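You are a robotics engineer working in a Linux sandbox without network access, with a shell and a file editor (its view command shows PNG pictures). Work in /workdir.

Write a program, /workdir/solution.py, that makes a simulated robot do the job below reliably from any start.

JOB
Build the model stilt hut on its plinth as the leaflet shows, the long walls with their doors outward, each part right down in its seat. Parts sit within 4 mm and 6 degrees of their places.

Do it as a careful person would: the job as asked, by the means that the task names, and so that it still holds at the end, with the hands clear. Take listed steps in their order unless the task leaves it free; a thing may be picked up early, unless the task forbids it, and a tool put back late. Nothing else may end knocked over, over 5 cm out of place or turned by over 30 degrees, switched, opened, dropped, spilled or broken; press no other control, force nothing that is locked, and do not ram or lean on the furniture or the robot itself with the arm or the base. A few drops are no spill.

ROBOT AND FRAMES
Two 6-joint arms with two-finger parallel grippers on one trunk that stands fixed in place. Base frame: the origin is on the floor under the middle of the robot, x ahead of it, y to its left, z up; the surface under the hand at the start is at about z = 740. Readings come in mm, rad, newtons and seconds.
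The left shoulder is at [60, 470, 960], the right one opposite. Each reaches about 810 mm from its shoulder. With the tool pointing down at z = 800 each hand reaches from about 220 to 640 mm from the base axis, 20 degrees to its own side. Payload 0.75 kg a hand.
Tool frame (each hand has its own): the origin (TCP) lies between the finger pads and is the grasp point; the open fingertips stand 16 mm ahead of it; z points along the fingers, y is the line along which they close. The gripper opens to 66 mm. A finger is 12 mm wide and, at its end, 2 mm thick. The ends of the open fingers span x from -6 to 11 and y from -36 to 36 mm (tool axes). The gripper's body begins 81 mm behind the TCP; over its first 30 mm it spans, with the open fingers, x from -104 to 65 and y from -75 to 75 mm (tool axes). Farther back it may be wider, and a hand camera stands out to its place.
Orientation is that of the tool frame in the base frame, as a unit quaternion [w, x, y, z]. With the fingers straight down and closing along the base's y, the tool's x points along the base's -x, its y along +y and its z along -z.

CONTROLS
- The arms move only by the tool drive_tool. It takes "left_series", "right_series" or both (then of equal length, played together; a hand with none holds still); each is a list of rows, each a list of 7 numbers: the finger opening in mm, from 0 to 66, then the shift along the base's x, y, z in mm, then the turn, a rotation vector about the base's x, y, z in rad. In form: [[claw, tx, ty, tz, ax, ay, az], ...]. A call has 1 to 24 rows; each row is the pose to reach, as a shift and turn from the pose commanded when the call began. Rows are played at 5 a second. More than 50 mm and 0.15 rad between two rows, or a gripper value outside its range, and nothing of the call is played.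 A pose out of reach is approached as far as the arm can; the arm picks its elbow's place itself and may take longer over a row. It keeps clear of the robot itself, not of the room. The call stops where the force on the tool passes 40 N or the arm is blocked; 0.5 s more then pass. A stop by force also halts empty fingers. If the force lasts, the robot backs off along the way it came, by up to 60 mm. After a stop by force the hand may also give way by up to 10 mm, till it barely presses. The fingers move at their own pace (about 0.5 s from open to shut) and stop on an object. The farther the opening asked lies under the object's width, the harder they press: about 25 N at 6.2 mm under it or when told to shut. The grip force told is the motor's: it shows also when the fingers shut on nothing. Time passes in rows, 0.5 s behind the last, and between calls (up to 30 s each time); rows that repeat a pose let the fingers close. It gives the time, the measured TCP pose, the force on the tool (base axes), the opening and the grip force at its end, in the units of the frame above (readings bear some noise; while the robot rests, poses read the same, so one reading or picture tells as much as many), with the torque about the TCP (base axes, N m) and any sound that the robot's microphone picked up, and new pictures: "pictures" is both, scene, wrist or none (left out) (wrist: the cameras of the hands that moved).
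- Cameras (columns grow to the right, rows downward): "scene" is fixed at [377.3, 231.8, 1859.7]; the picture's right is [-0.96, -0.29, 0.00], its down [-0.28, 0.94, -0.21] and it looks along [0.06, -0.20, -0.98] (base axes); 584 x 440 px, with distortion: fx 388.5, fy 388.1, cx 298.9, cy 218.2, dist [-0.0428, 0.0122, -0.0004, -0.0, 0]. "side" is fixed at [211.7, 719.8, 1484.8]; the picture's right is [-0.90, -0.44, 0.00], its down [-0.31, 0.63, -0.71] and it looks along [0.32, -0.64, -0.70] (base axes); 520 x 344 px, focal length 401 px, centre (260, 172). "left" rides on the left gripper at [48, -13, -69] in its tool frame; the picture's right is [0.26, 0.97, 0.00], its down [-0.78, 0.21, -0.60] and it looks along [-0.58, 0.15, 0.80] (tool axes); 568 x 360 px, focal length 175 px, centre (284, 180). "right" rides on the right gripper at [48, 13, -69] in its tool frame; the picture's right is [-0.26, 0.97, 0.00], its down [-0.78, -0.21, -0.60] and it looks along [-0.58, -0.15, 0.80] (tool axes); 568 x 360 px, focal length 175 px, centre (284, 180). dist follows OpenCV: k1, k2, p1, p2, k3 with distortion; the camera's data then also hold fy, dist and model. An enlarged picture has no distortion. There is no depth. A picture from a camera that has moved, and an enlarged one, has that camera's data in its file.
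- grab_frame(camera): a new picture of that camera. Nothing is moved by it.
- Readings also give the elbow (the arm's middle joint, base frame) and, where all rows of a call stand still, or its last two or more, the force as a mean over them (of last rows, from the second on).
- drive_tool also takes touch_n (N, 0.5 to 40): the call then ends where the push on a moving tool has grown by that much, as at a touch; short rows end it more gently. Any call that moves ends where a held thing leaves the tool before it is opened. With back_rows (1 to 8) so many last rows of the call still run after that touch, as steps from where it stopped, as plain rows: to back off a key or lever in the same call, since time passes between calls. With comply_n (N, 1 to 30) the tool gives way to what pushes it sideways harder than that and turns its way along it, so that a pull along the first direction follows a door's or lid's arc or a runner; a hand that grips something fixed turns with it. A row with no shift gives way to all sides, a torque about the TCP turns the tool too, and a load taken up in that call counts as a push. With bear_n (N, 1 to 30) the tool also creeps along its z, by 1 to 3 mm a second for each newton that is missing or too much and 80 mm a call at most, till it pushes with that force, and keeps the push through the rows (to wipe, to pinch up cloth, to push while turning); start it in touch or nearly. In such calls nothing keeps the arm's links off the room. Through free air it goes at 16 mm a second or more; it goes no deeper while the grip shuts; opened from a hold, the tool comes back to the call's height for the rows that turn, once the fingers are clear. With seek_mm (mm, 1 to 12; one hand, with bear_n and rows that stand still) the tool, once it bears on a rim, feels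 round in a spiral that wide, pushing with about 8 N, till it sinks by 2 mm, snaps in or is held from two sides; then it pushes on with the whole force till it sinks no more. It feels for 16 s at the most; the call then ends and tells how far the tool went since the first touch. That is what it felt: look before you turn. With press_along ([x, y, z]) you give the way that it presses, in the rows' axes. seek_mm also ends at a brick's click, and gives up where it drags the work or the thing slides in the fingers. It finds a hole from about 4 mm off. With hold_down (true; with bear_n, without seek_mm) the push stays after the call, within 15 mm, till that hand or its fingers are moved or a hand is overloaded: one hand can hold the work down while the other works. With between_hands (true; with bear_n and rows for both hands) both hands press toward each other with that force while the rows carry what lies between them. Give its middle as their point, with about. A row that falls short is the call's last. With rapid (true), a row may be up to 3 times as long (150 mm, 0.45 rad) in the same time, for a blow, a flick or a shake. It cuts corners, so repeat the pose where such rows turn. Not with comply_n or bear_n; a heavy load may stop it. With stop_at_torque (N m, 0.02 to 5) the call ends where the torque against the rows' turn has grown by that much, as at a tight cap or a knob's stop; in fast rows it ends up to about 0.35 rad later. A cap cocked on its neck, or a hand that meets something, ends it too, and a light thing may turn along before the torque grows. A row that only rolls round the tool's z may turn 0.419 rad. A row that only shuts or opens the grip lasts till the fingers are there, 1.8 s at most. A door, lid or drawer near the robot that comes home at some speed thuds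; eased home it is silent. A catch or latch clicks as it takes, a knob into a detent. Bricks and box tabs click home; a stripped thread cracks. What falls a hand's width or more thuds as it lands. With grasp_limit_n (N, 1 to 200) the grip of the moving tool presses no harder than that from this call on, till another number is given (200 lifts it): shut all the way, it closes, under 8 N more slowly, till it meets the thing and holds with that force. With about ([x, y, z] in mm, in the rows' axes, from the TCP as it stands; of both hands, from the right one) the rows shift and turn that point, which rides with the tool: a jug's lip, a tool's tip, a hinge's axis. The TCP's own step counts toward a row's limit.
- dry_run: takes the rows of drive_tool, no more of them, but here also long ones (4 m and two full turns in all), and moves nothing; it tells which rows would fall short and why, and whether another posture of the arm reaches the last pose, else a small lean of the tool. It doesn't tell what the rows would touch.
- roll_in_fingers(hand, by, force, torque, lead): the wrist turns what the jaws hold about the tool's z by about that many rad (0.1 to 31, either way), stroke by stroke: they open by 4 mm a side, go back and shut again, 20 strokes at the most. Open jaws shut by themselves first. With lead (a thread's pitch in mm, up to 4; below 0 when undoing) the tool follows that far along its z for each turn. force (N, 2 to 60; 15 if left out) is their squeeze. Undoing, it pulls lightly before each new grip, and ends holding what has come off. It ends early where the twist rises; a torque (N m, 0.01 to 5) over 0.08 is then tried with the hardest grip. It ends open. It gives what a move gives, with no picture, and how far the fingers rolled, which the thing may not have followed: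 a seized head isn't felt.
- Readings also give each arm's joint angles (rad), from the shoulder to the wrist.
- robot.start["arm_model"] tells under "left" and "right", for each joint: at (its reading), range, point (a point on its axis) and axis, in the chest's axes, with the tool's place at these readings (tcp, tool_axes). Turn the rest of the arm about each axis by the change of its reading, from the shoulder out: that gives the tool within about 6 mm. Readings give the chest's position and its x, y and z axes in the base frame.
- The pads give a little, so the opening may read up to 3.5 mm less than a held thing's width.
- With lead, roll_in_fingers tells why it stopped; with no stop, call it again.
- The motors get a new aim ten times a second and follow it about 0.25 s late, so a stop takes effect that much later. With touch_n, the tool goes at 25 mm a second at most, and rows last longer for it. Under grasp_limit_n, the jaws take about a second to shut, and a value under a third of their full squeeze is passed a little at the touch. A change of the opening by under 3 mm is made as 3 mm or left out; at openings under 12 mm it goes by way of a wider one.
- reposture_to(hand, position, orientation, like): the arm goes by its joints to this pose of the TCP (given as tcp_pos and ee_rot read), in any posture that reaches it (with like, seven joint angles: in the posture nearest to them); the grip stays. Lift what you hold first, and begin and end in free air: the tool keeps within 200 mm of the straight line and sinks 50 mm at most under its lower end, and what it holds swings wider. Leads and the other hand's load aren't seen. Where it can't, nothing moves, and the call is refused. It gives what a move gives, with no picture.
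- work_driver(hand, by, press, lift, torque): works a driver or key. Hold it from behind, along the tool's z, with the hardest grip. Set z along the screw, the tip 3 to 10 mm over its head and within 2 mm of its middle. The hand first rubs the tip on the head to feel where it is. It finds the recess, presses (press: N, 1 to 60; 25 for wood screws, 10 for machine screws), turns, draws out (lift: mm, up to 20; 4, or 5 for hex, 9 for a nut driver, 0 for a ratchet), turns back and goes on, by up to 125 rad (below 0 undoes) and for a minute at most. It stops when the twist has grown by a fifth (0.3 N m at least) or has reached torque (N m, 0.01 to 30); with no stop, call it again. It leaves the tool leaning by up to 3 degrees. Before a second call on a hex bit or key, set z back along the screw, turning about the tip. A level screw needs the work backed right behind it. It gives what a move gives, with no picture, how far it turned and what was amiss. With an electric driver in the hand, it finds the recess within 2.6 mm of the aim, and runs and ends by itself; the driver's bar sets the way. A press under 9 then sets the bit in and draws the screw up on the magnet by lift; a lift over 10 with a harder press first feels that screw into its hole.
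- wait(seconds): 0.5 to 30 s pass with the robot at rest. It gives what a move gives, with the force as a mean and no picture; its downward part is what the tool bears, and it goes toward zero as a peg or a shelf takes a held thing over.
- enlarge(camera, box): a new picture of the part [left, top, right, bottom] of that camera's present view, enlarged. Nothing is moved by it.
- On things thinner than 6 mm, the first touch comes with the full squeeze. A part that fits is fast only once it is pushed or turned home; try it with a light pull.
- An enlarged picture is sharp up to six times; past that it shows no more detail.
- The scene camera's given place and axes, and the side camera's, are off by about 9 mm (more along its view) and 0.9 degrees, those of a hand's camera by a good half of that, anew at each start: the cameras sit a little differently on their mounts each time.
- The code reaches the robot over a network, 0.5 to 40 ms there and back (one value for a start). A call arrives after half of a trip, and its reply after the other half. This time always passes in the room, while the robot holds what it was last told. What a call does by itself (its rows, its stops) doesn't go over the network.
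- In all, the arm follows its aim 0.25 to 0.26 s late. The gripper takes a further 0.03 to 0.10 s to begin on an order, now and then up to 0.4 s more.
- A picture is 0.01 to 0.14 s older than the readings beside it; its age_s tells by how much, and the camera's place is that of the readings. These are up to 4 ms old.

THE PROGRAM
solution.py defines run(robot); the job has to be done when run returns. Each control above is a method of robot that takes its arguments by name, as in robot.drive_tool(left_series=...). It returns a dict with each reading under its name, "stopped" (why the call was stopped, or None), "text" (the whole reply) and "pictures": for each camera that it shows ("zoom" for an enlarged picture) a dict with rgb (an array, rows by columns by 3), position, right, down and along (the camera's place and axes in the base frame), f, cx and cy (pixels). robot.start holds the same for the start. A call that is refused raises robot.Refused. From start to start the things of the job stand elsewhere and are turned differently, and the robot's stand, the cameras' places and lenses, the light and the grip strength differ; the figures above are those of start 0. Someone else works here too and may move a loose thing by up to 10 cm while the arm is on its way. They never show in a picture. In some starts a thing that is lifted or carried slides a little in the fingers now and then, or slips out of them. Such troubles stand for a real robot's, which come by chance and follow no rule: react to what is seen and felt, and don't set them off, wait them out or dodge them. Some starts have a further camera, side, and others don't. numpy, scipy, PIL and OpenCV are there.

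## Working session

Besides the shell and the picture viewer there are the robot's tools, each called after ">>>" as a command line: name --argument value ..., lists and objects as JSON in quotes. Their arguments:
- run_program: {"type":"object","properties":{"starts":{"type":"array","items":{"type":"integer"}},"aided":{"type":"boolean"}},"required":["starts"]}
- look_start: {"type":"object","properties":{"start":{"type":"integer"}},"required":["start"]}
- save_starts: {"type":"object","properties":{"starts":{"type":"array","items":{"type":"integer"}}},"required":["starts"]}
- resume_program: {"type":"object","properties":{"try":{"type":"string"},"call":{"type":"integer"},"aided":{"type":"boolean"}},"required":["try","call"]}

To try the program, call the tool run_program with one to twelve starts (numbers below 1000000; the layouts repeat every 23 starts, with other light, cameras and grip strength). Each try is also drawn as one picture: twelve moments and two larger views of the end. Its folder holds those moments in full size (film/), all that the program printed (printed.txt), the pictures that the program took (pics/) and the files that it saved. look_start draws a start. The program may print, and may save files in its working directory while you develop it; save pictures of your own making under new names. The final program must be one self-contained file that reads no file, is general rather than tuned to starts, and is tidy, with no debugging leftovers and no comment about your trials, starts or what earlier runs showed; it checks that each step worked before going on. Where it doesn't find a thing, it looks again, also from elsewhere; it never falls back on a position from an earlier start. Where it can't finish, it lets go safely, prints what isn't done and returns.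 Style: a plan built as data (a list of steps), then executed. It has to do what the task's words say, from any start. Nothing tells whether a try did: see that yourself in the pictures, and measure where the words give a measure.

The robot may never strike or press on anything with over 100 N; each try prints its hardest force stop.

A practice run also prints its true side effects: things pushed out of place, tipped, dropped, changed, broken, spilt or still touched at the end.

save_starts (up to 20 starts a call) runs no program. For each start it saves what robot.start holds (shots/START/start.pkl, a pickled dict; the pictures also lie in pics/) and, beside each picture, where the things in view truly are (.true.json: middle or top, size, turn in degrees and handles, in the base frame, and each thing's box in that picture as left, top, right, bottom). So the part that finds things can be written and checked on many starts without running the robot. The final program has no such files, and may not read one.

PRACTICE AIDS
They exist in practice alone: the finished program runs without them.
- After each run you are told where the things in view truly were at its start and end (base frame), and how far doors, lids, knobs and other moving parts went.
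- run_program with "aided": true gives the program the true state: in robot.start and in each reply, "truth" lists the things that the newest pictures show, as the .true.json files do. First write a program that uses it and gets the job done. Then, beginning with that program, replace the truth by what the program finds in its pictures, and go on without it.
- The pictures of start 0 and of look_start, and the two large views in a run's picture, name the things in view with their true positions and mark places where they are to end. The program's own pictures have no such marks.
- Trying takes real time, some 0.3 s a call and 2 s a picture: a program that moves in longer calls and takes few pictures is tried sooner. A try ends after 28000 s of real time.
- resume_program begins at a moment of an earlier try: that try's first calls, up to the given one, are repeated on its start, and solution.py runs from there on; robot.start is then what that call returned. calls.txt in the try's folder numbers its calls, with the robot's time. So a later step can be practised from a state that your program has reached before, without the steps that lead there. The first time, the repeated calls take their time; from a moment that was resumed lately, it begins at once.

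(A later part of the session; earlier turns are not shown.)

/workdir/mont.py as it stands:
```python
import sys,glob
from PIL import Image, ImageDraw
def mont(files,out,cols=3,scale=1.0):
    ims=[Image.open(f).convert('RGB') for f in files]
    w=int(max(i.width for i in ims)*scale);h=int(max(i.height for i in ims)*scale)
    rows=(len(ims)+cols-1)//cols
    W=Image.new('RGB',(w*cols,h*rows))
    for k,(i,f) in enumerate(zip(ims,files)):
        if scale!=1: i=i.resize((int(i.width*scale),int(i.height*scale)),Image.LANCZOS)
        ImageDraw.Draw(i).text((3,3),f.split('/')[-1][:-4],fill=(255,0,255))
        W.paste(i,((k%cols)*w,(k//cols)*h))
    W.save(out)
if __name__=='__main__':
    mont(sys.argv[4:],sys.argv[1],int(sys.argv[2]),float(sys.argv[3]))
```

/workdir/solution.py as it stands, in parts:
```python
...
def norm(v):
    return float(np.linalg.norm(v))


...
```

View /workdir/v/end097.png

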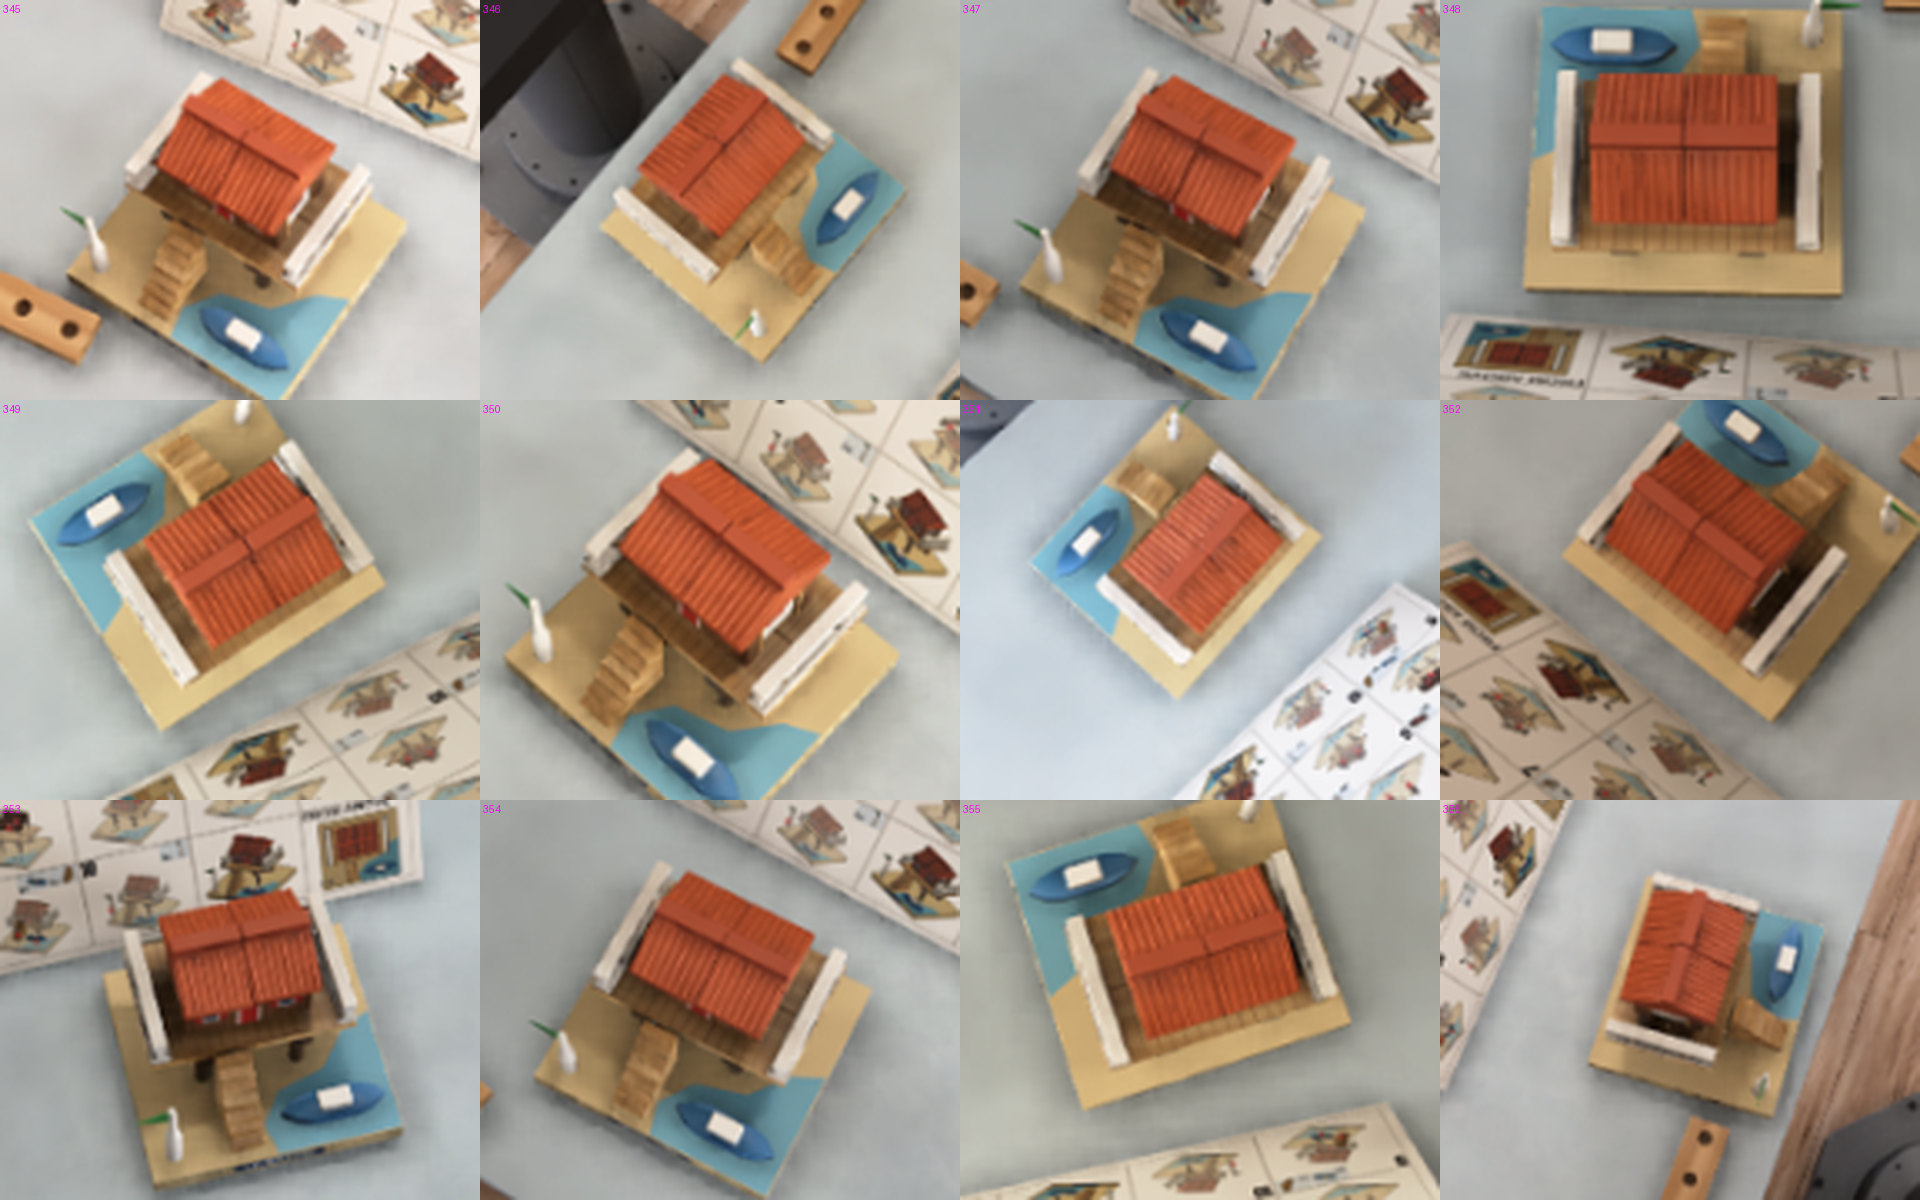

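View /workdir/v/z345.png

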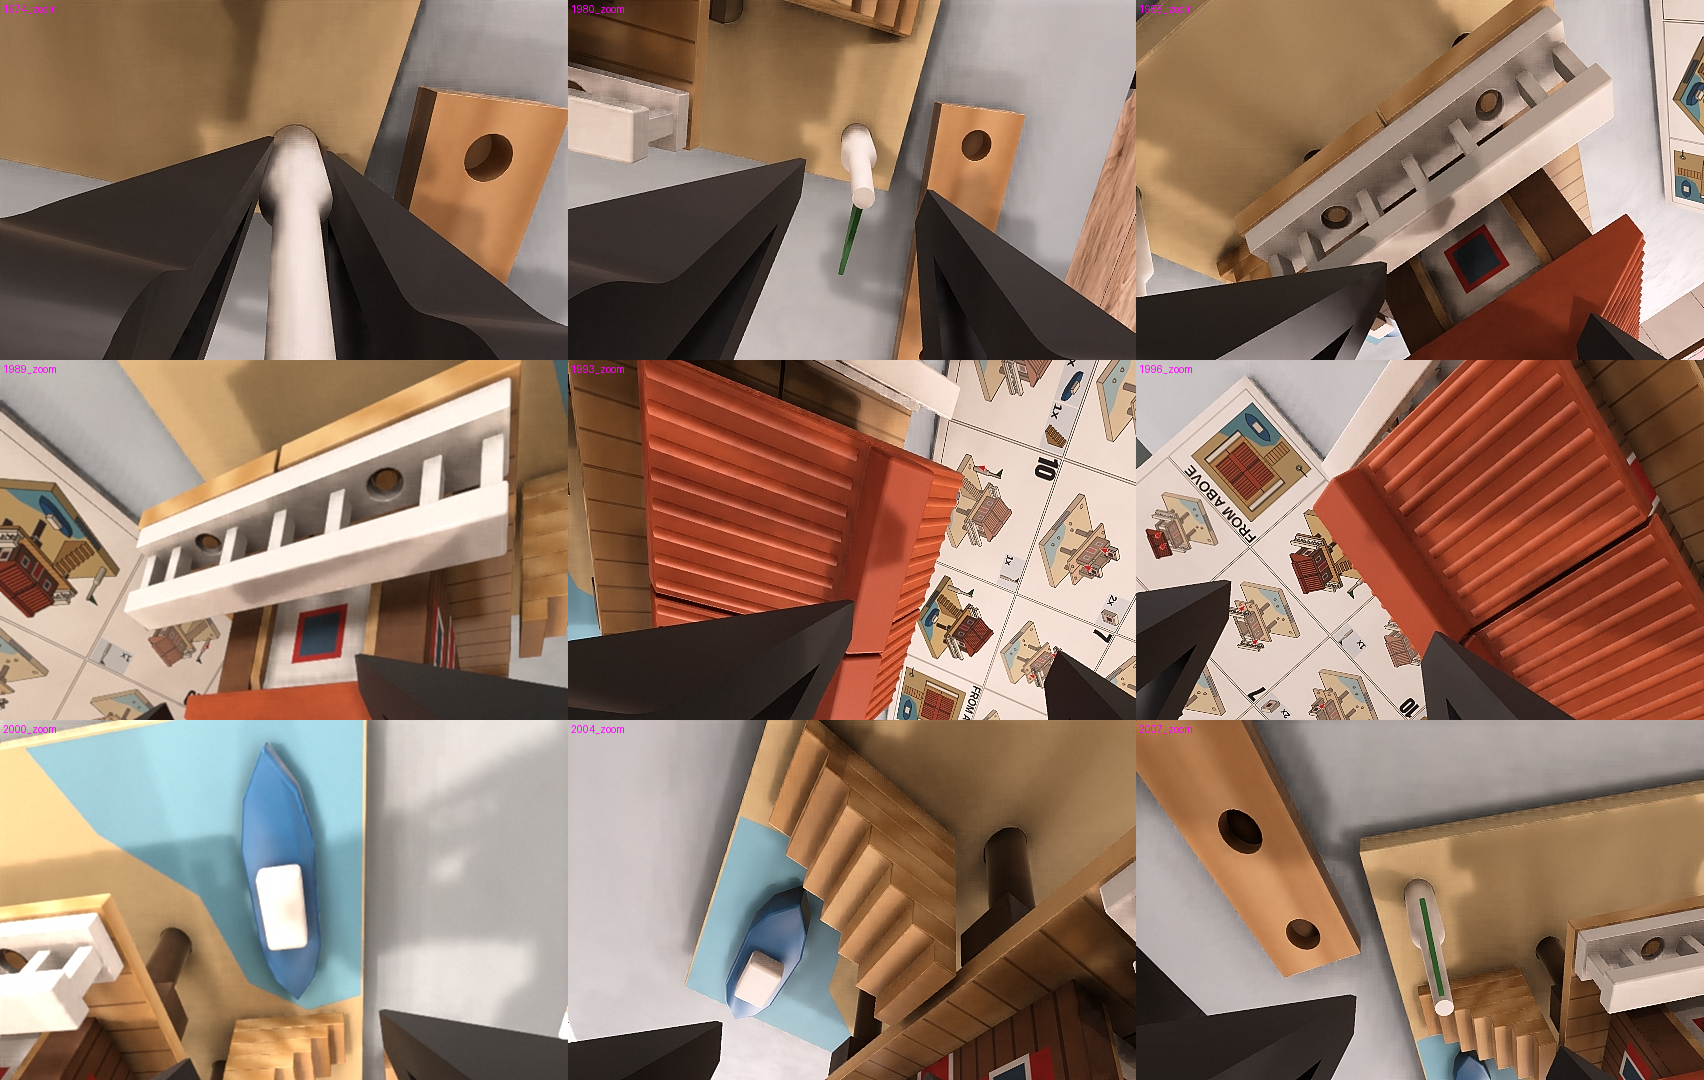

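```bash
cd /workdir; cat > v/meas.py <<'E'
import numpy as np,sys
D={
345:"P 501 35 755 -99;s 577 71 784 0;s 564 -12 784 0;s 494 84 784 0;s 481 1 784 0;b 523 -6 826 -99;d 501 40 833 -99;w 556 32 862 81;e 535 77 858 -99;r 533 65 906 -99;l 541 114 850 -99;b 535 77 826 -99;d 558 32 833 -99;w 503 40 862 -99;e 522 -6 858 -99;r 525 8 906 -98",
346:"P 435 -79 755 88;s 364 -124 784 0;s 448 -127 784 0;s 451 -43 784 0;b 406 -125 826 -92;d 379 -81 833 -92;w 381 -82 862 -92;e 409 -41 858 -92;r 409 -54 906 -92;l 411 -4 850 88;b 409 -41 826 -92;d 437 -84 833 -92;w 435 -83 862 88;e 406 -125 858 -92;r 407 -111 906 -92;l 405 -162 850 88",
347:"P 533 55 755 -86;s 515 101 784 0;s 521 17 784 0;s 599 106 784 0;s 605 23 784 0;b 563 19 826 -86;d 532 59 833 -86;w 586 63 862 94;e 562 19 858 -86;r 558 90 906 -87;l 566 -18 850 -86;b 557 103 826 -86;d 589 63 833 94;w 533 60 862 -86;e 556 104 858 93;r 562 33 906 93",
348:"P 469 -39 755 -88;s 453 8 784 0;s 456 -76 784 0;s 537 12 784 0;s 540 -73 784 0;b 495 10 826 93;d 468 -33 833 -87;w 470 -34 862 -87;e 499 -74 858 -87;r 496 -3 906 -87;l 500 -111 850 93;b 499 -74 826 93;d 525 -31 833 93;w 524 -31 862 93;e 495 10 858 -87;r 499 -60 906 93",
349:"P 522 49 755 -85;s 503 95 784 0;s 511 11 784 0;s 587 102 784 0;s 595 19 784 0;b 545 99 826 95;d 578 59 833 95;w 576 59 862 95;r 552 28 906 95;l 542 135 850 -85;b 553 15 826 95;d 521 54 833 95;w 523 54 862 -85;e 545 99 858 -84;r 547 85 906 -85;l 557 -22 850 95",
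350:"P 532 44 755 -93;s 599 3 784 0;s 515 7 784 0;s 520 91 784 0;s 603 87 784 0;b 561 89 826 -93;d 531 48 833 -93;w 532 49 862 -93;e 556 6 858 -92;r 561 76 906 87;l 563 126 850 -93;b 557 5 826 -93;d 588 46 833 87;w 586 46 862 88;e 560 90 858 -92;r 558 20 906 -93",
351:"P 504 -36 755 -85;s 486 10 784 0;s 493 -74 784 0;b 528 14 826 -86;d 503 -30 833 -86;w 559 -26 862 95;e 528 13 858 -86;r 530 0 906 -85;l 526 51 850 -86;b 535 -70 826 94;d 560 -26 833 -86;w 505 -30 862 -85;e 536 -70 858 -86;r 534 -56 906 -85;l 538 -107 850 -86",
352:"P 492 90 755 -88;s 476 136 784 0;s 479 53 784 0;s 563 55 784 0;b 521 54 826 92;d 491 95 833 92;w 546 96 862 92;e 521 54 858 -89;r 520 67 906 -88;l 522 16 850 92;b 518 138 826 92;d 548 97 833 92;w 493 95 862 -88;e 518 138 858 92;r 518 124 906 92;l 517 175 850 -88",
353:"P 542 -121 755 -91;s 526 -157 784 0;s 528 -73 784 0;s 610 -159 784 0;s 612 -75 784 0;b 570 -74 826 -91;d 598 -116 833 -92;w 597 -116 862 89;e 569 -158 858 -92;r 571 -87 906 89;l 572 -37 850 -91;b 569 -158 826 -91;d 541 -115 833 89;w 543 -115 862 -91;e 570 -74 858 -92;r 570 -144 906 -91",
354:"P 540 -25 755 -85;s 522 20 784 0;s 529 -64 784 0;s 605 27 784 0;s 612 -57 784 0;b 571 -60 826 95;d 539 -21 833 95;w 594 -16 862 95;e 564 23 858 -86;r 570 -47 906 -85;l 561 60 850 -85;b 564 24 826 -85;d 596 -16 833 -85;w 540 -21 862 -85;e 570 -60 858 -85;r 565 10 906 -86",
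355:"P 531 6 755 -85;s 513 52 784 0;s 603 -25 784 0;b 561 -29 826 -85;d 530 11 833 -85;w 585 15 862 95;e 562 -29 858 95;r 556 41 906 95;l 565 -66 850 95;b 554 55 826 -85;d 586 15 833 -85;w 532 10 862 -85;e 554 54 858 -85;r 561 -16 906 -85;l 551 92 850 95",
356:"P 465 -65 755 -86;s 448 -19 784 0;s 453 -103 784 0;s 532 -14 784 0;s 537 -98 784 0;b 495 -100 826 -86;d 464 -60 833 -86;w 520 -56 862 94;e 495 -100 858 -86;r 491 -29 906 94;l 488 21 850 94;b 490 -16 826 94;d 521 -56 833 -86;w 466 -60 862 -86;e 491 -16 858 94;r 495 -86 906 94"}
def measure(D):
  # seats about the hut's middle, in the plinth's axes
  S={'s':(42,42,784),'b':(42,0,826),'d':(0,28.5,833),'w':(0,27,862),'e':(42,0,858),'r':(28.5,0,906),'l':(79,0,850)}
  for s,t in D.items():
    it=[x.split() for x in t.split(';')]; P=np.array(it[0][1:],float); a=np.radians(P[3]); R=np.array([[np.cos(a),-np.sin(a)],[np.sin(a),np.cos(a)]])
    worst=turn=0; doors=[]
    for k,*v in it[1:]:
        v=np.array(v,float); q=R.T@(v[:2]-P[:2])-[-4,28]
        worst=max(worst,np.linalg.norm([*(abs(q)-S[k][:2]),v[2]-S[k][2]]))
        if k!='s': turn=max(turn,abs((v[3]-P[3]+90)%180-90))
        if k=='w': doors.append((int(np.sign(q[1])),int(round((v[3]-P[3])%360/180))%2))
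    print(s,'worst %.1f mm, %.0f deg'%(worst,turn),'walls (side, flipped)',sorted(doors))
if __name__=='__main__': measure(D)
E
python3 v/meas.py; python3 mont.py v/p355.png 3 1.0 runs/097_start355/film/0[0-2]*.png; ls runs/097_start355/film; grep -n "#" solution.py | grep -i "start\|trial\|run \|earlier\|debug\|todo" ; grep -n "open(\|print(" solution.py
```

```text
345 worst 2.4 mm, 1 deg walls (side, flipped) [(-1, 0), (1, 1)]
346 worst 1.9 mm, 0 deg walls (side, flipped) [(-1, 0), (1, 1)]
347 worst 2.1 mm, 1 deg walls (side, flipped) [(-1, 0), (1, 1)]
348 worst 2.8 mm, 1 deg walls (side, flipped) [(-1, 0), (1, 1)]
349 worst 1.9 mm, 1 deg walls (side, flipped) [(-1, 0), (1, 1)]
350 worst 2.8 mm, 1 deg walls (side, flipped) [(-1, 0), (1, 1)]
351 worst 2.3 mm, 1 deg walls (side, flipped) [(-1, 0), (1, 1)]
352 worst 1.5 mm, 1 deg walls (side, flipped) [(-1, 0), (1, 1)]
353 worst 2.2 mm, 1 deg walls (side, flipped) [(-1, 0), (1, 1)]
354 worst 1.3 mm, 1 deg walls (side, flipped) [(-1, 0), (1, 1)]
355 worst 1.4 mm, 0 deg walls (side, flipped) [(-1, 0), (1, 1)]
356 worst 1.7 mm, 0 deg walls (side, flipped) [(-1, 0), (1, 1)]
00_0s.png
01_53s.png
02_93s.png
03_169s.png
04_249s.png
05_349s.png
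06_488s.png
07_672s.png
08_879s.png
09_1082s.png
10_1263s.png
11_1415s.png
1305:def footprint(body):
1310:    return cv2.intersectConvexConvex(footprint(a), footprint(b))[0]
1409:        overlaps = (common_area(body, other) / cv2.contourArea(footprint(body)) for other in rivals)
2972:            print(f"{step.title}: {trouble if isinstance(trouble, Trouble) else repr(trouble)}")
2985:            print("Not done:", "; ".join(left.title for left in plan[i:-1] or plan[-1:]))
2987:    print("The hut is built.")
```

View /workdir/v/p355.png

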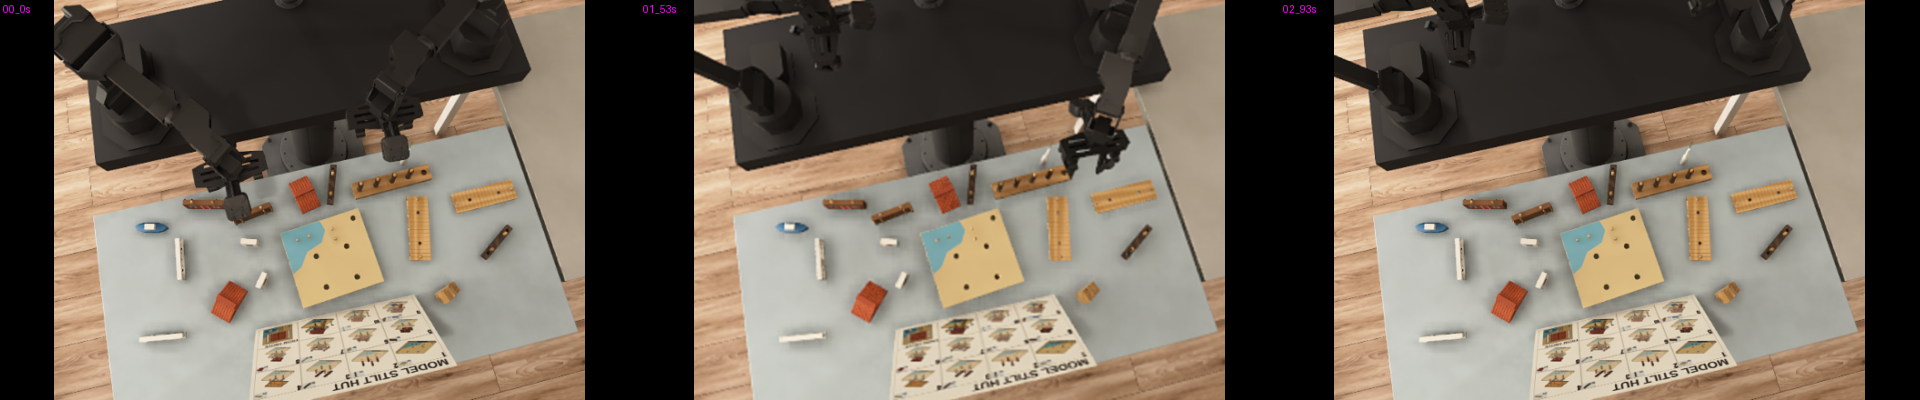

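```bash
cd /workdir; python3 mont.py v/p355b.png 3 1.0 runs/097_start355/film/0[3-8]*.png; awk '$2>90 && $2<260' runs/097_start355/calls.txt | cut -c1-120 | awk '{printf "%s:%s:%s ", $1,$2,substr($4,1,5)} END{print ""}'; grep -n "def draw\|def drag\|def haul\|within reach" solution.py
```

```text
48:93.4:drive 49:93.4:grab_ 50:93.4:enlar 51:93.4:enlar 52:93.5:enlar 53:93.5:enlar 54:93.5:enlar 55:93.5:enlar 56:93.6:enlar 57:93.6:enlar 58:93.6:enlar 59:99.2:drive 60:99.2:grab_ 61:99.3:enlar 62:102.0:drive 63:102.0:grab_ 64:102.2:grab_ 65:102.2:enlar 66:102.2:enlar 67:102.2:enlar 68:102.3:enlar 69:108.0:drive 70:108.0:grab_ 71:108.0:enlar 72:110.8:drive 73:110.8:grab_ 74:111.0:grab_ 75:111.0:enlar 76:111.0:enlar 77:111.1:enlar 78:111.1:enlar 79:123.6:drive 80:127.4:drive 81:127.4:grab_ 82:127.5:enlar 83:128.5:drive 84:129.2:drive 85:130.0:drive 86:130.7:drive 87:131.4:drive 88:131.5:grab_ 89:131.5:enlar 90:132.5:drive 91:133.2:drive 92:133.9:drive 93:134.7:drive 94:135.4:drive 95:136.1:drive 96:136.9:drive 97:138.0:drive 98:139.3:drive 99:144.8:drive 100:146.3:drive 101:146.3:grab_ 102:146.4:enlar 103:147.4:drive 104:148.2:drive 105:148.9:drive 106:148.9:grab_ 107:148.9:enlar 108:149.9:drive 109:150.6:drive 110:151.3:drive 111:152.1:drive 112:152.8:drive 113:153.6:drive 114:154.3:drive 115:155.4:drive 116:158.0:drive 117:158.0:grab_ 118:158.0:enlar 119:169.2:drive 120:173.8:drive 121:173.8:grab_ 122:173.9:enlar 123:174.8:drive 124:175.6:drive 125:176.3:drive 126:176.3:grab_ 127:176.3:enlar 128:177.3:drive 129:178.0:drive 130:178.8:drive 131:179.5:drive 132:180.2:drive 133:181.0:drive 134:182.1:drive 135:183.4:drive 136:188.9:drive 137:192.4:drive 138:192.4:grab_ 139:192.5:enlar 140:193.6:drive 141:194.3:drive 142:194.3:grab_ 143:194.3:enlar 144:195.3:drive 145:196.0:drive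 146:196.8:drive 147:197.5:drive 148:198.2:drive 149:199.0:drive 150:200.1:drive 151:202.0:drive 152:202.1:grab_ 153:202.1:enlar 154:210.9:drive 155:215.5:drive 156:215.5:grab_ 157:215.5:enlar 158:216.7:drive 159:217.4:drive 160:222.0:drive 161:222.0:grab_ 162:222.0:enlar 163:222.1:enlar 164:222.1:enlar 165:222.1:enlar 166:222.1:enlar 167:222.2:enlar 168:222.2:enlar 169:222.2:enlar 170:222.2:enlar 171:229.1:drive 172:229.2:grab_ 173:229.2:enlar 174:248.8:drive 175:254.3:drive 176:255.8:drive 177:255.8:grab_ 178:255.8:enlar 179:256.8:drive 180:257.5:drive 181:258.4:drive 182:258.5:grab_ 183:258.5:enlar 184:259.6:drive 
655:        """Notes the likeliest edges across each point, within reach pixels."""
1914:    def haul(self, shift):
2260:def dragged(place, point, shift):
2497:    def haul_by(self, handles, point, shift):
2688:    def drag(self, haul):
2696:    def draw_plinth_near(self):
2954:             Step("draw the plinth within reach", builder.draw_plinth_near, optional=True),
```

View /workdir/v/p355b.png

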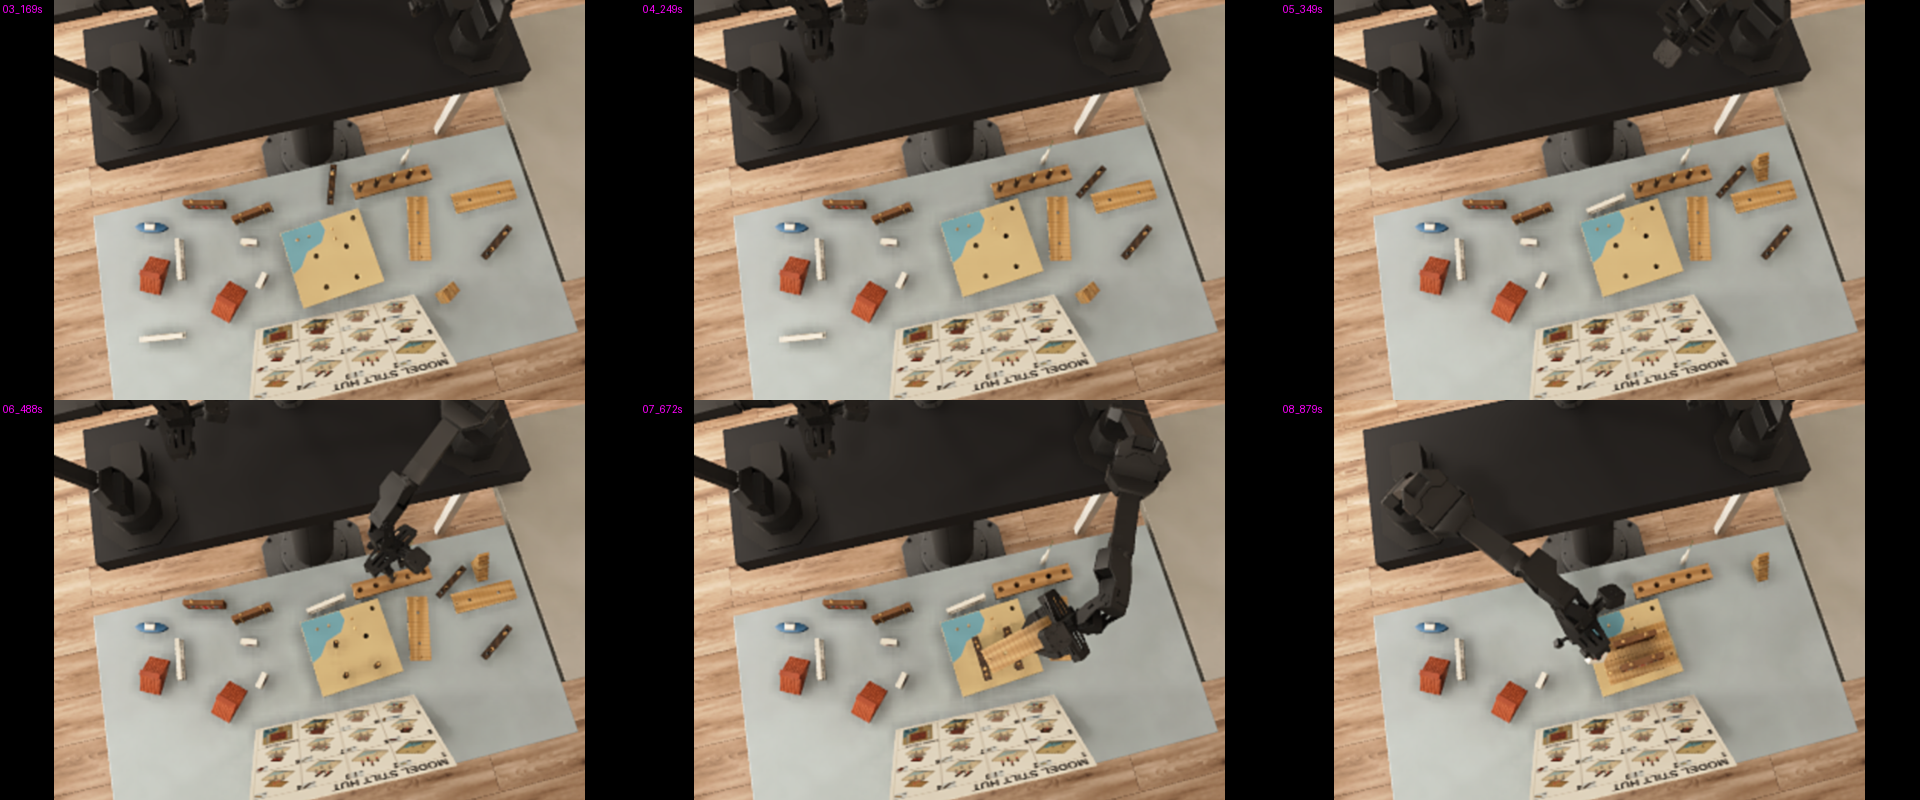

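```bash
cd /workdir; ls runs/097_start355/pics/*.png | xargs -n1 basename | sort -n | awk -F_ '$1>=150 && $1<=176' | tr '\n' ' '; python3 mont.py v/p355c.png 3 1.0 $(ls runs/097_start355/pics/*.png | sort -t/ -k4 -n | awk -F'[/_]' '$5>=150 && $5<=164' | head -9); sed -n 2686,2722p solution.py
```

```text
158_left.png 159_zoom.png 162_left.png 163_zoom.png 173_left.png 174_zoom.png         self.hauled = inverse(origin) @ plinth.world

    def drag(self, haul):
        self.use(haul.hand).close_on(haul.part, haul.grasp, haul.width, 7.0)
        self.slide_plinth(haul.hand, *haul.place)

    def shove(self, push):
        self.use(push.hand).get_beside(push.part, shifted(push.grasp, -8 * unit(push.place @ push.part.world[:3, :3])), WIDEST)
        self.slide_plinth(push.hand, np.zeros(3), push.place, 8.0)

    def draw_plinth_near(self):
        haul = self.planner.nearer(self.origin, self.in_order(self.stages))
        if np.isinf(haul.cost):
            return True
        carries = list(self.clearances(self.planner.swept(*haul.place)))
        if not carries:
            self.drag(haul)
        elif np.isfinite(cheapest(carries).cost):
            self.make(cheapest(carries))
        else:
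            raise Trouble("there is no room to draw the plinth nearer")
        return False

    def lay_ready(self):
        """Moves a part early if the hut would later be in the way of taking it or passing it on; tells whether none is left."""
        for seat, parts, things, cost in self.planner.awkward_seats(self.in_order(self.stages))[:4 * (self.laid < 5)]:
            at_once, by_plinth = (cheapest(carries) for carries in zip(*(self.planner.ready(seat, part, things) for part in parts)))
            if min(at_once.cost, by_plinth.cost + RELAY_COST) < cost - 1:
                self.laid += 1
                if at_once.cost > by_plinth.cost + RELAY_COST:
                    self.make(by_plinth)
                    at_once = self.planner.ready(seat, by_plinth.part, things)[0]
                if np.isfinite(at_once.cost):
                    self.make(at_once)
                return False
        return True
```

View /workdir/v/p355c.png

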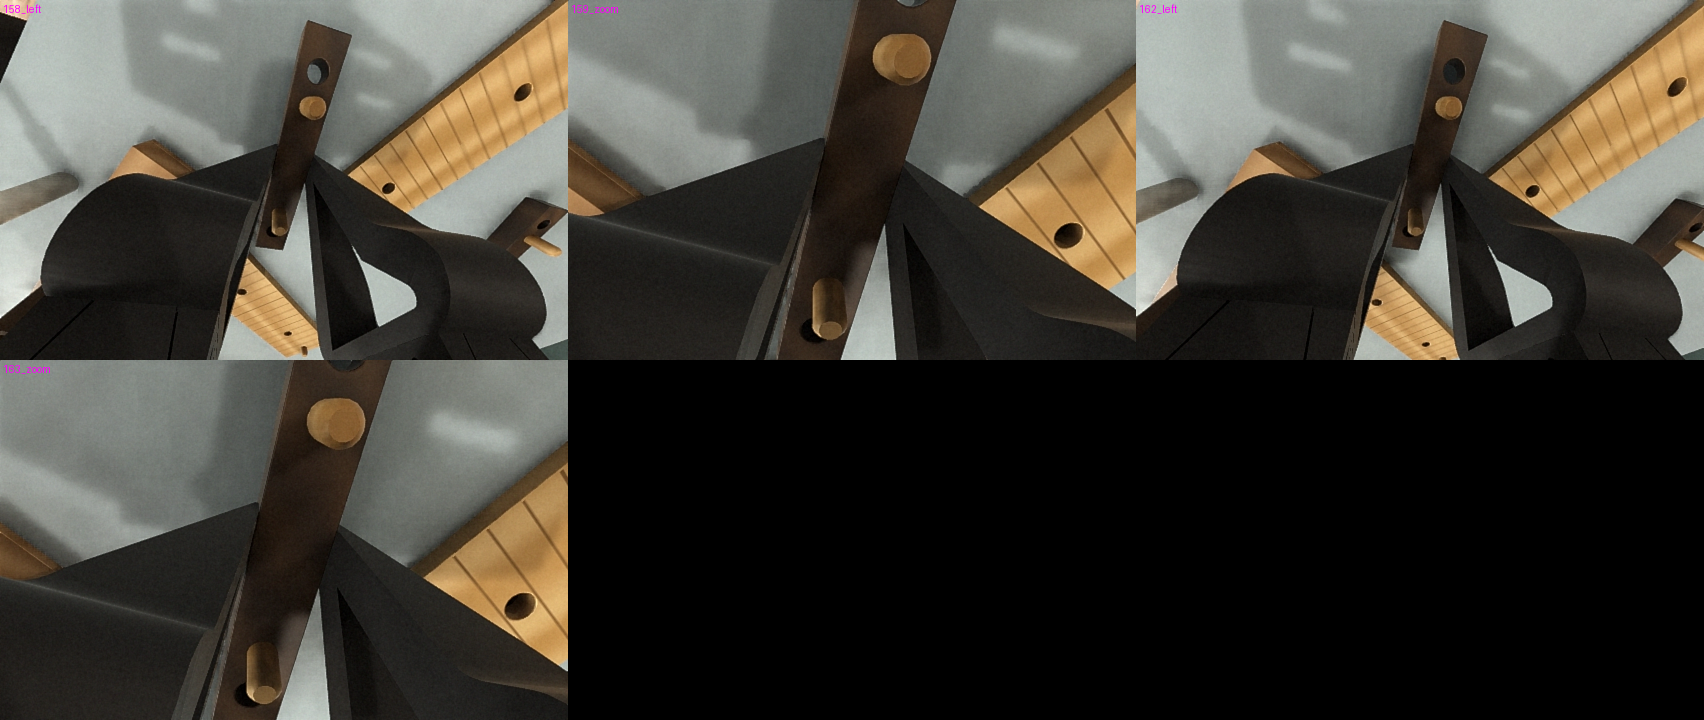

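```bash
cd /workdir; python3 mont.py v/p355d.png 3 0.9 $(ls runs/097_start355/pics/*.png | sort -t/ -k4 -n | awk -F'[/_]' '$5>=173 && $5<=184' | head -6); sed -n 150,162p runs/097_start355/calls.txt
```

```text
150 200.1 s drive_tool
151 202.0 s drive_tool
152 202.1 s grab_frame
153 202.1 s enlarge
154 210.9 s drive_tool
155 215.5 s drive_tool
156 215.5 s grab_frame
157 215.5 s enlarge
158 216.7 s drive_tool
159 217.4 s drive_tool
160 222.0 s drive_tool
161 222.0 s grab_frame
162 222.0 s enlarge
```

View /workdir/v/p355d.png

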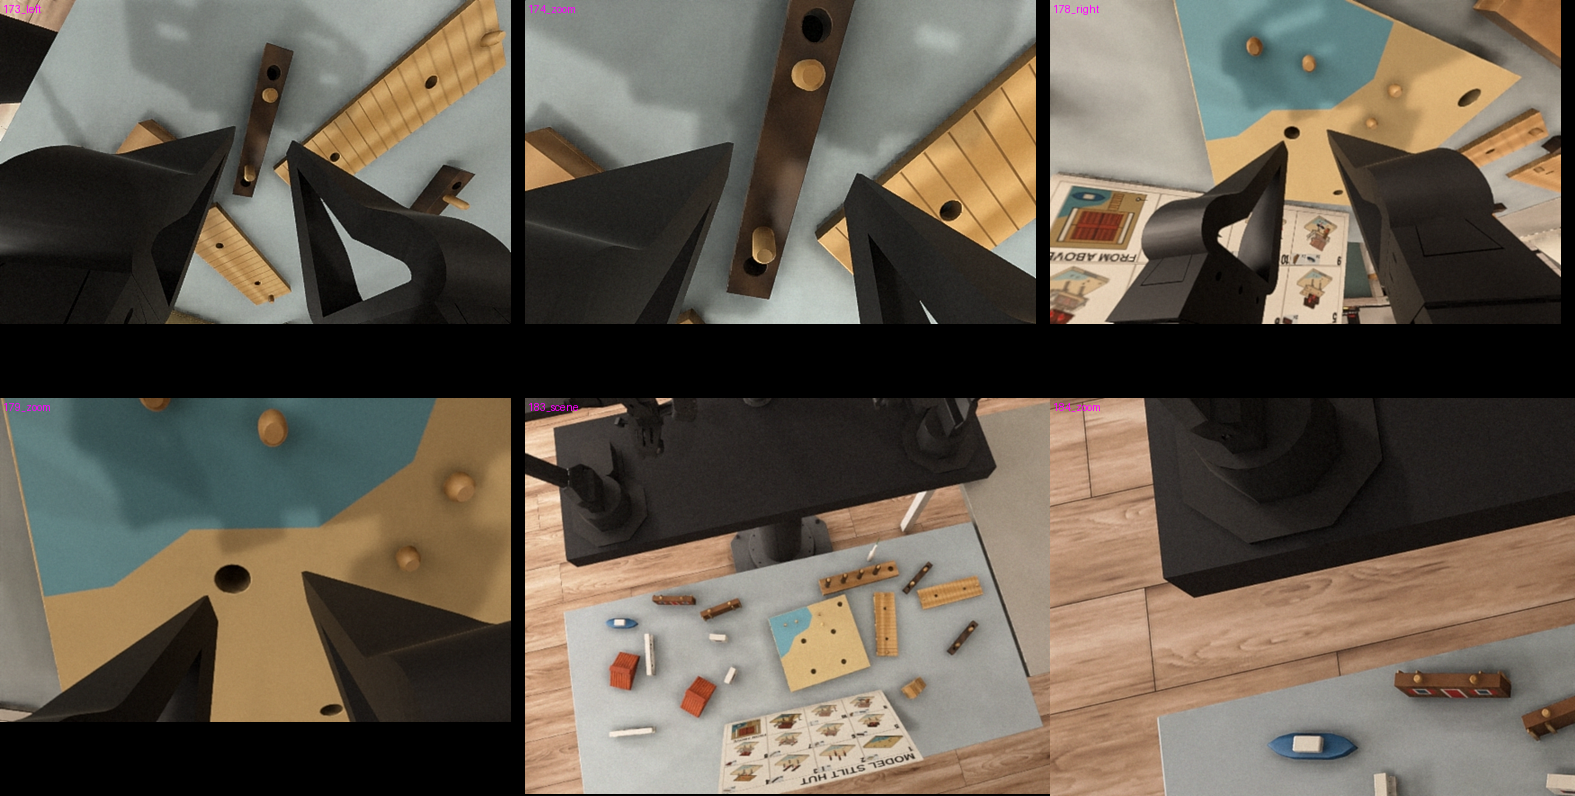

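```bash
cd /workdir; cmp solution.py runs/097_start356/solution.py && echo same; grep -n "def suited" -A12 solution.py; sed -n 2200,2208p solution.py; sed -n 2945,3000p solution.py; head -30 solution.py
```

```text
same
1736:    def suited(self, rest, slant=0.2, back_out=False):
1737-        """Those that can take the part or put it down in this resting pose, leaving it upward or, if they may, backward."""
1738-        heights = (rest @ self.tools)[:, 2]
1739-        level = self.some((abs(heights[:, 1]) < slant) & (heights[:, 2] < -math.cos(62 * DEG)))
1740-        clear = clear_of_itself(self.kind, rest, level.tools, level.widths + 2.4 + 24 * abs((rest @ level.tools)[:, 2, 1]))
1741-        return level.some(clear | (back_out and under_pennant(rest, level.tools, level.widths + 17)))
1742-
1743-    def askew(self, place, lean, twist):
1744-        """The narrow ones, begun with the hand leaning across the part or twisted; the closing fingers draw it into line."""
1745-        narrow = self.some(self.widths < (20 if twist else 30))
1746-        tools = place @ narrow.tools
1747-        turned = np.array([rot_z(twist) @ rot(lean * unit(np.cross(r[:, 1], UP))) @ r for r in tools[:, :3, :3]]).reshape(-1, 3, 3)
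1748-        entries = inverse(place) @ poses_of(tools[:, :3, 3] + (tools[:, :3, :3] - turned) @ PAD_MIDDLE, turned)
    return Grasps.of(kind, [STANDING]).suited(STANDING)


def grasps_between(kind, first, second):
    """The grasps that take a part as it lies at a first pose and put it down as at a second."""
    if max(lean_of(first), lean_of(second)) < 8 * DEG:
        return upright_grasps(kind)
    return Grasps.of(kind, [first, second], 0.5).suited(first, 0.5).suited(second, 0.3, kind == "flag" and second is STANDING)


Step = collections.namedtuple("Step", "title act arguments optional", defaults=[(), False])


def make_plan(builder):
    """The steps of the job; each one's act tells whether it is done, and is repeated till it is."""
    plan = [Step("look over the table", builder.survey)]
    plan += [Step(f"find out where the {hand.name} hand truly is", builder.calibrate, (hand,)) for hand in builder.hands]
    plan += [Step("find all the parts", builder.find_parts),
             Step("draw the plinth within reach", builder.draw_plinth_near, optional=True),
             Step("lay awkward parts ready", builder.lay_ready, optional=True)]
    plan += [Step(f"seat part {i + 1} ({seat.kind})", builder.build, (i + 1,)) for i, seat in enumerate(builder.seats)]
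    return plan + [Step("put the plinth back", builder.return_plinth), Step("inspect the hut", builder.inspect),
                   Step("take the hands clear", builder.finish)]


def carry_out(builder, step):
    """Repeats a step till it is done, regrouping after any trouble; tells whether the job can go on."""
    troubles, shaken = 0, False
    for _ in range(45):
        try:
            if shaken:
                builder.regroup()
            shaken, builder.planner.whim = False, 0.3 * min(troubles, 8)
            if (step.optional and troubles > 4) or step.act(*step.arguments):
                return True
        except Exception as trouble:
            print(f"{step.title}: {trouble if isinstance(trouble, Trouble) else repr(trouble)}")
            troubles, shaken = troubles + 1, bool(builder.site.named("plinth"))
            if troubles > 14:
                break
    return False


def run(robot):
    builder = Builder(robot)
    plan = make_plan(builder)
    for i, step in enumerate(plan):
        if not carry_out(builder, step):
            carry_out(builder, plan[-1])
            print("Not done:", "; ".join(left.title for left in plan[i:-1] or plan[-1:]))
            return
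    print("The hut is built.")
"""Builds the model stilt hut on its plinth, in the order of the leaflet.

The kit's shapes are fitted to the pictures, which gives a map of the table, the true poses of the hands and the way
a part sits in the fingers. The plan (make_plan) is a list of steps. Each step checks its own result and, after any
trouble, is begun again from a fresh look at the table.
"""
import collections
import functools
import itertools
import math

import cv2
import numpy as np
from scipy.spatial import ConvexHull
from scipy.spatial.transform import Rotation

# ---------------------------------------------------------------- poses

UP = np.array([0.0, 0.0, 1.0])
DEG = math.pi / 180


def rot(vector):
    return cv2.Rodrigues(np.asarray(vector, float))[0]


def rot_y(angle):
    c, s = math.cos(angle), math.sin(angle)
    return np.array([[c, 0, s], [0, 1.0, 0], [-s, 0, c]])
```

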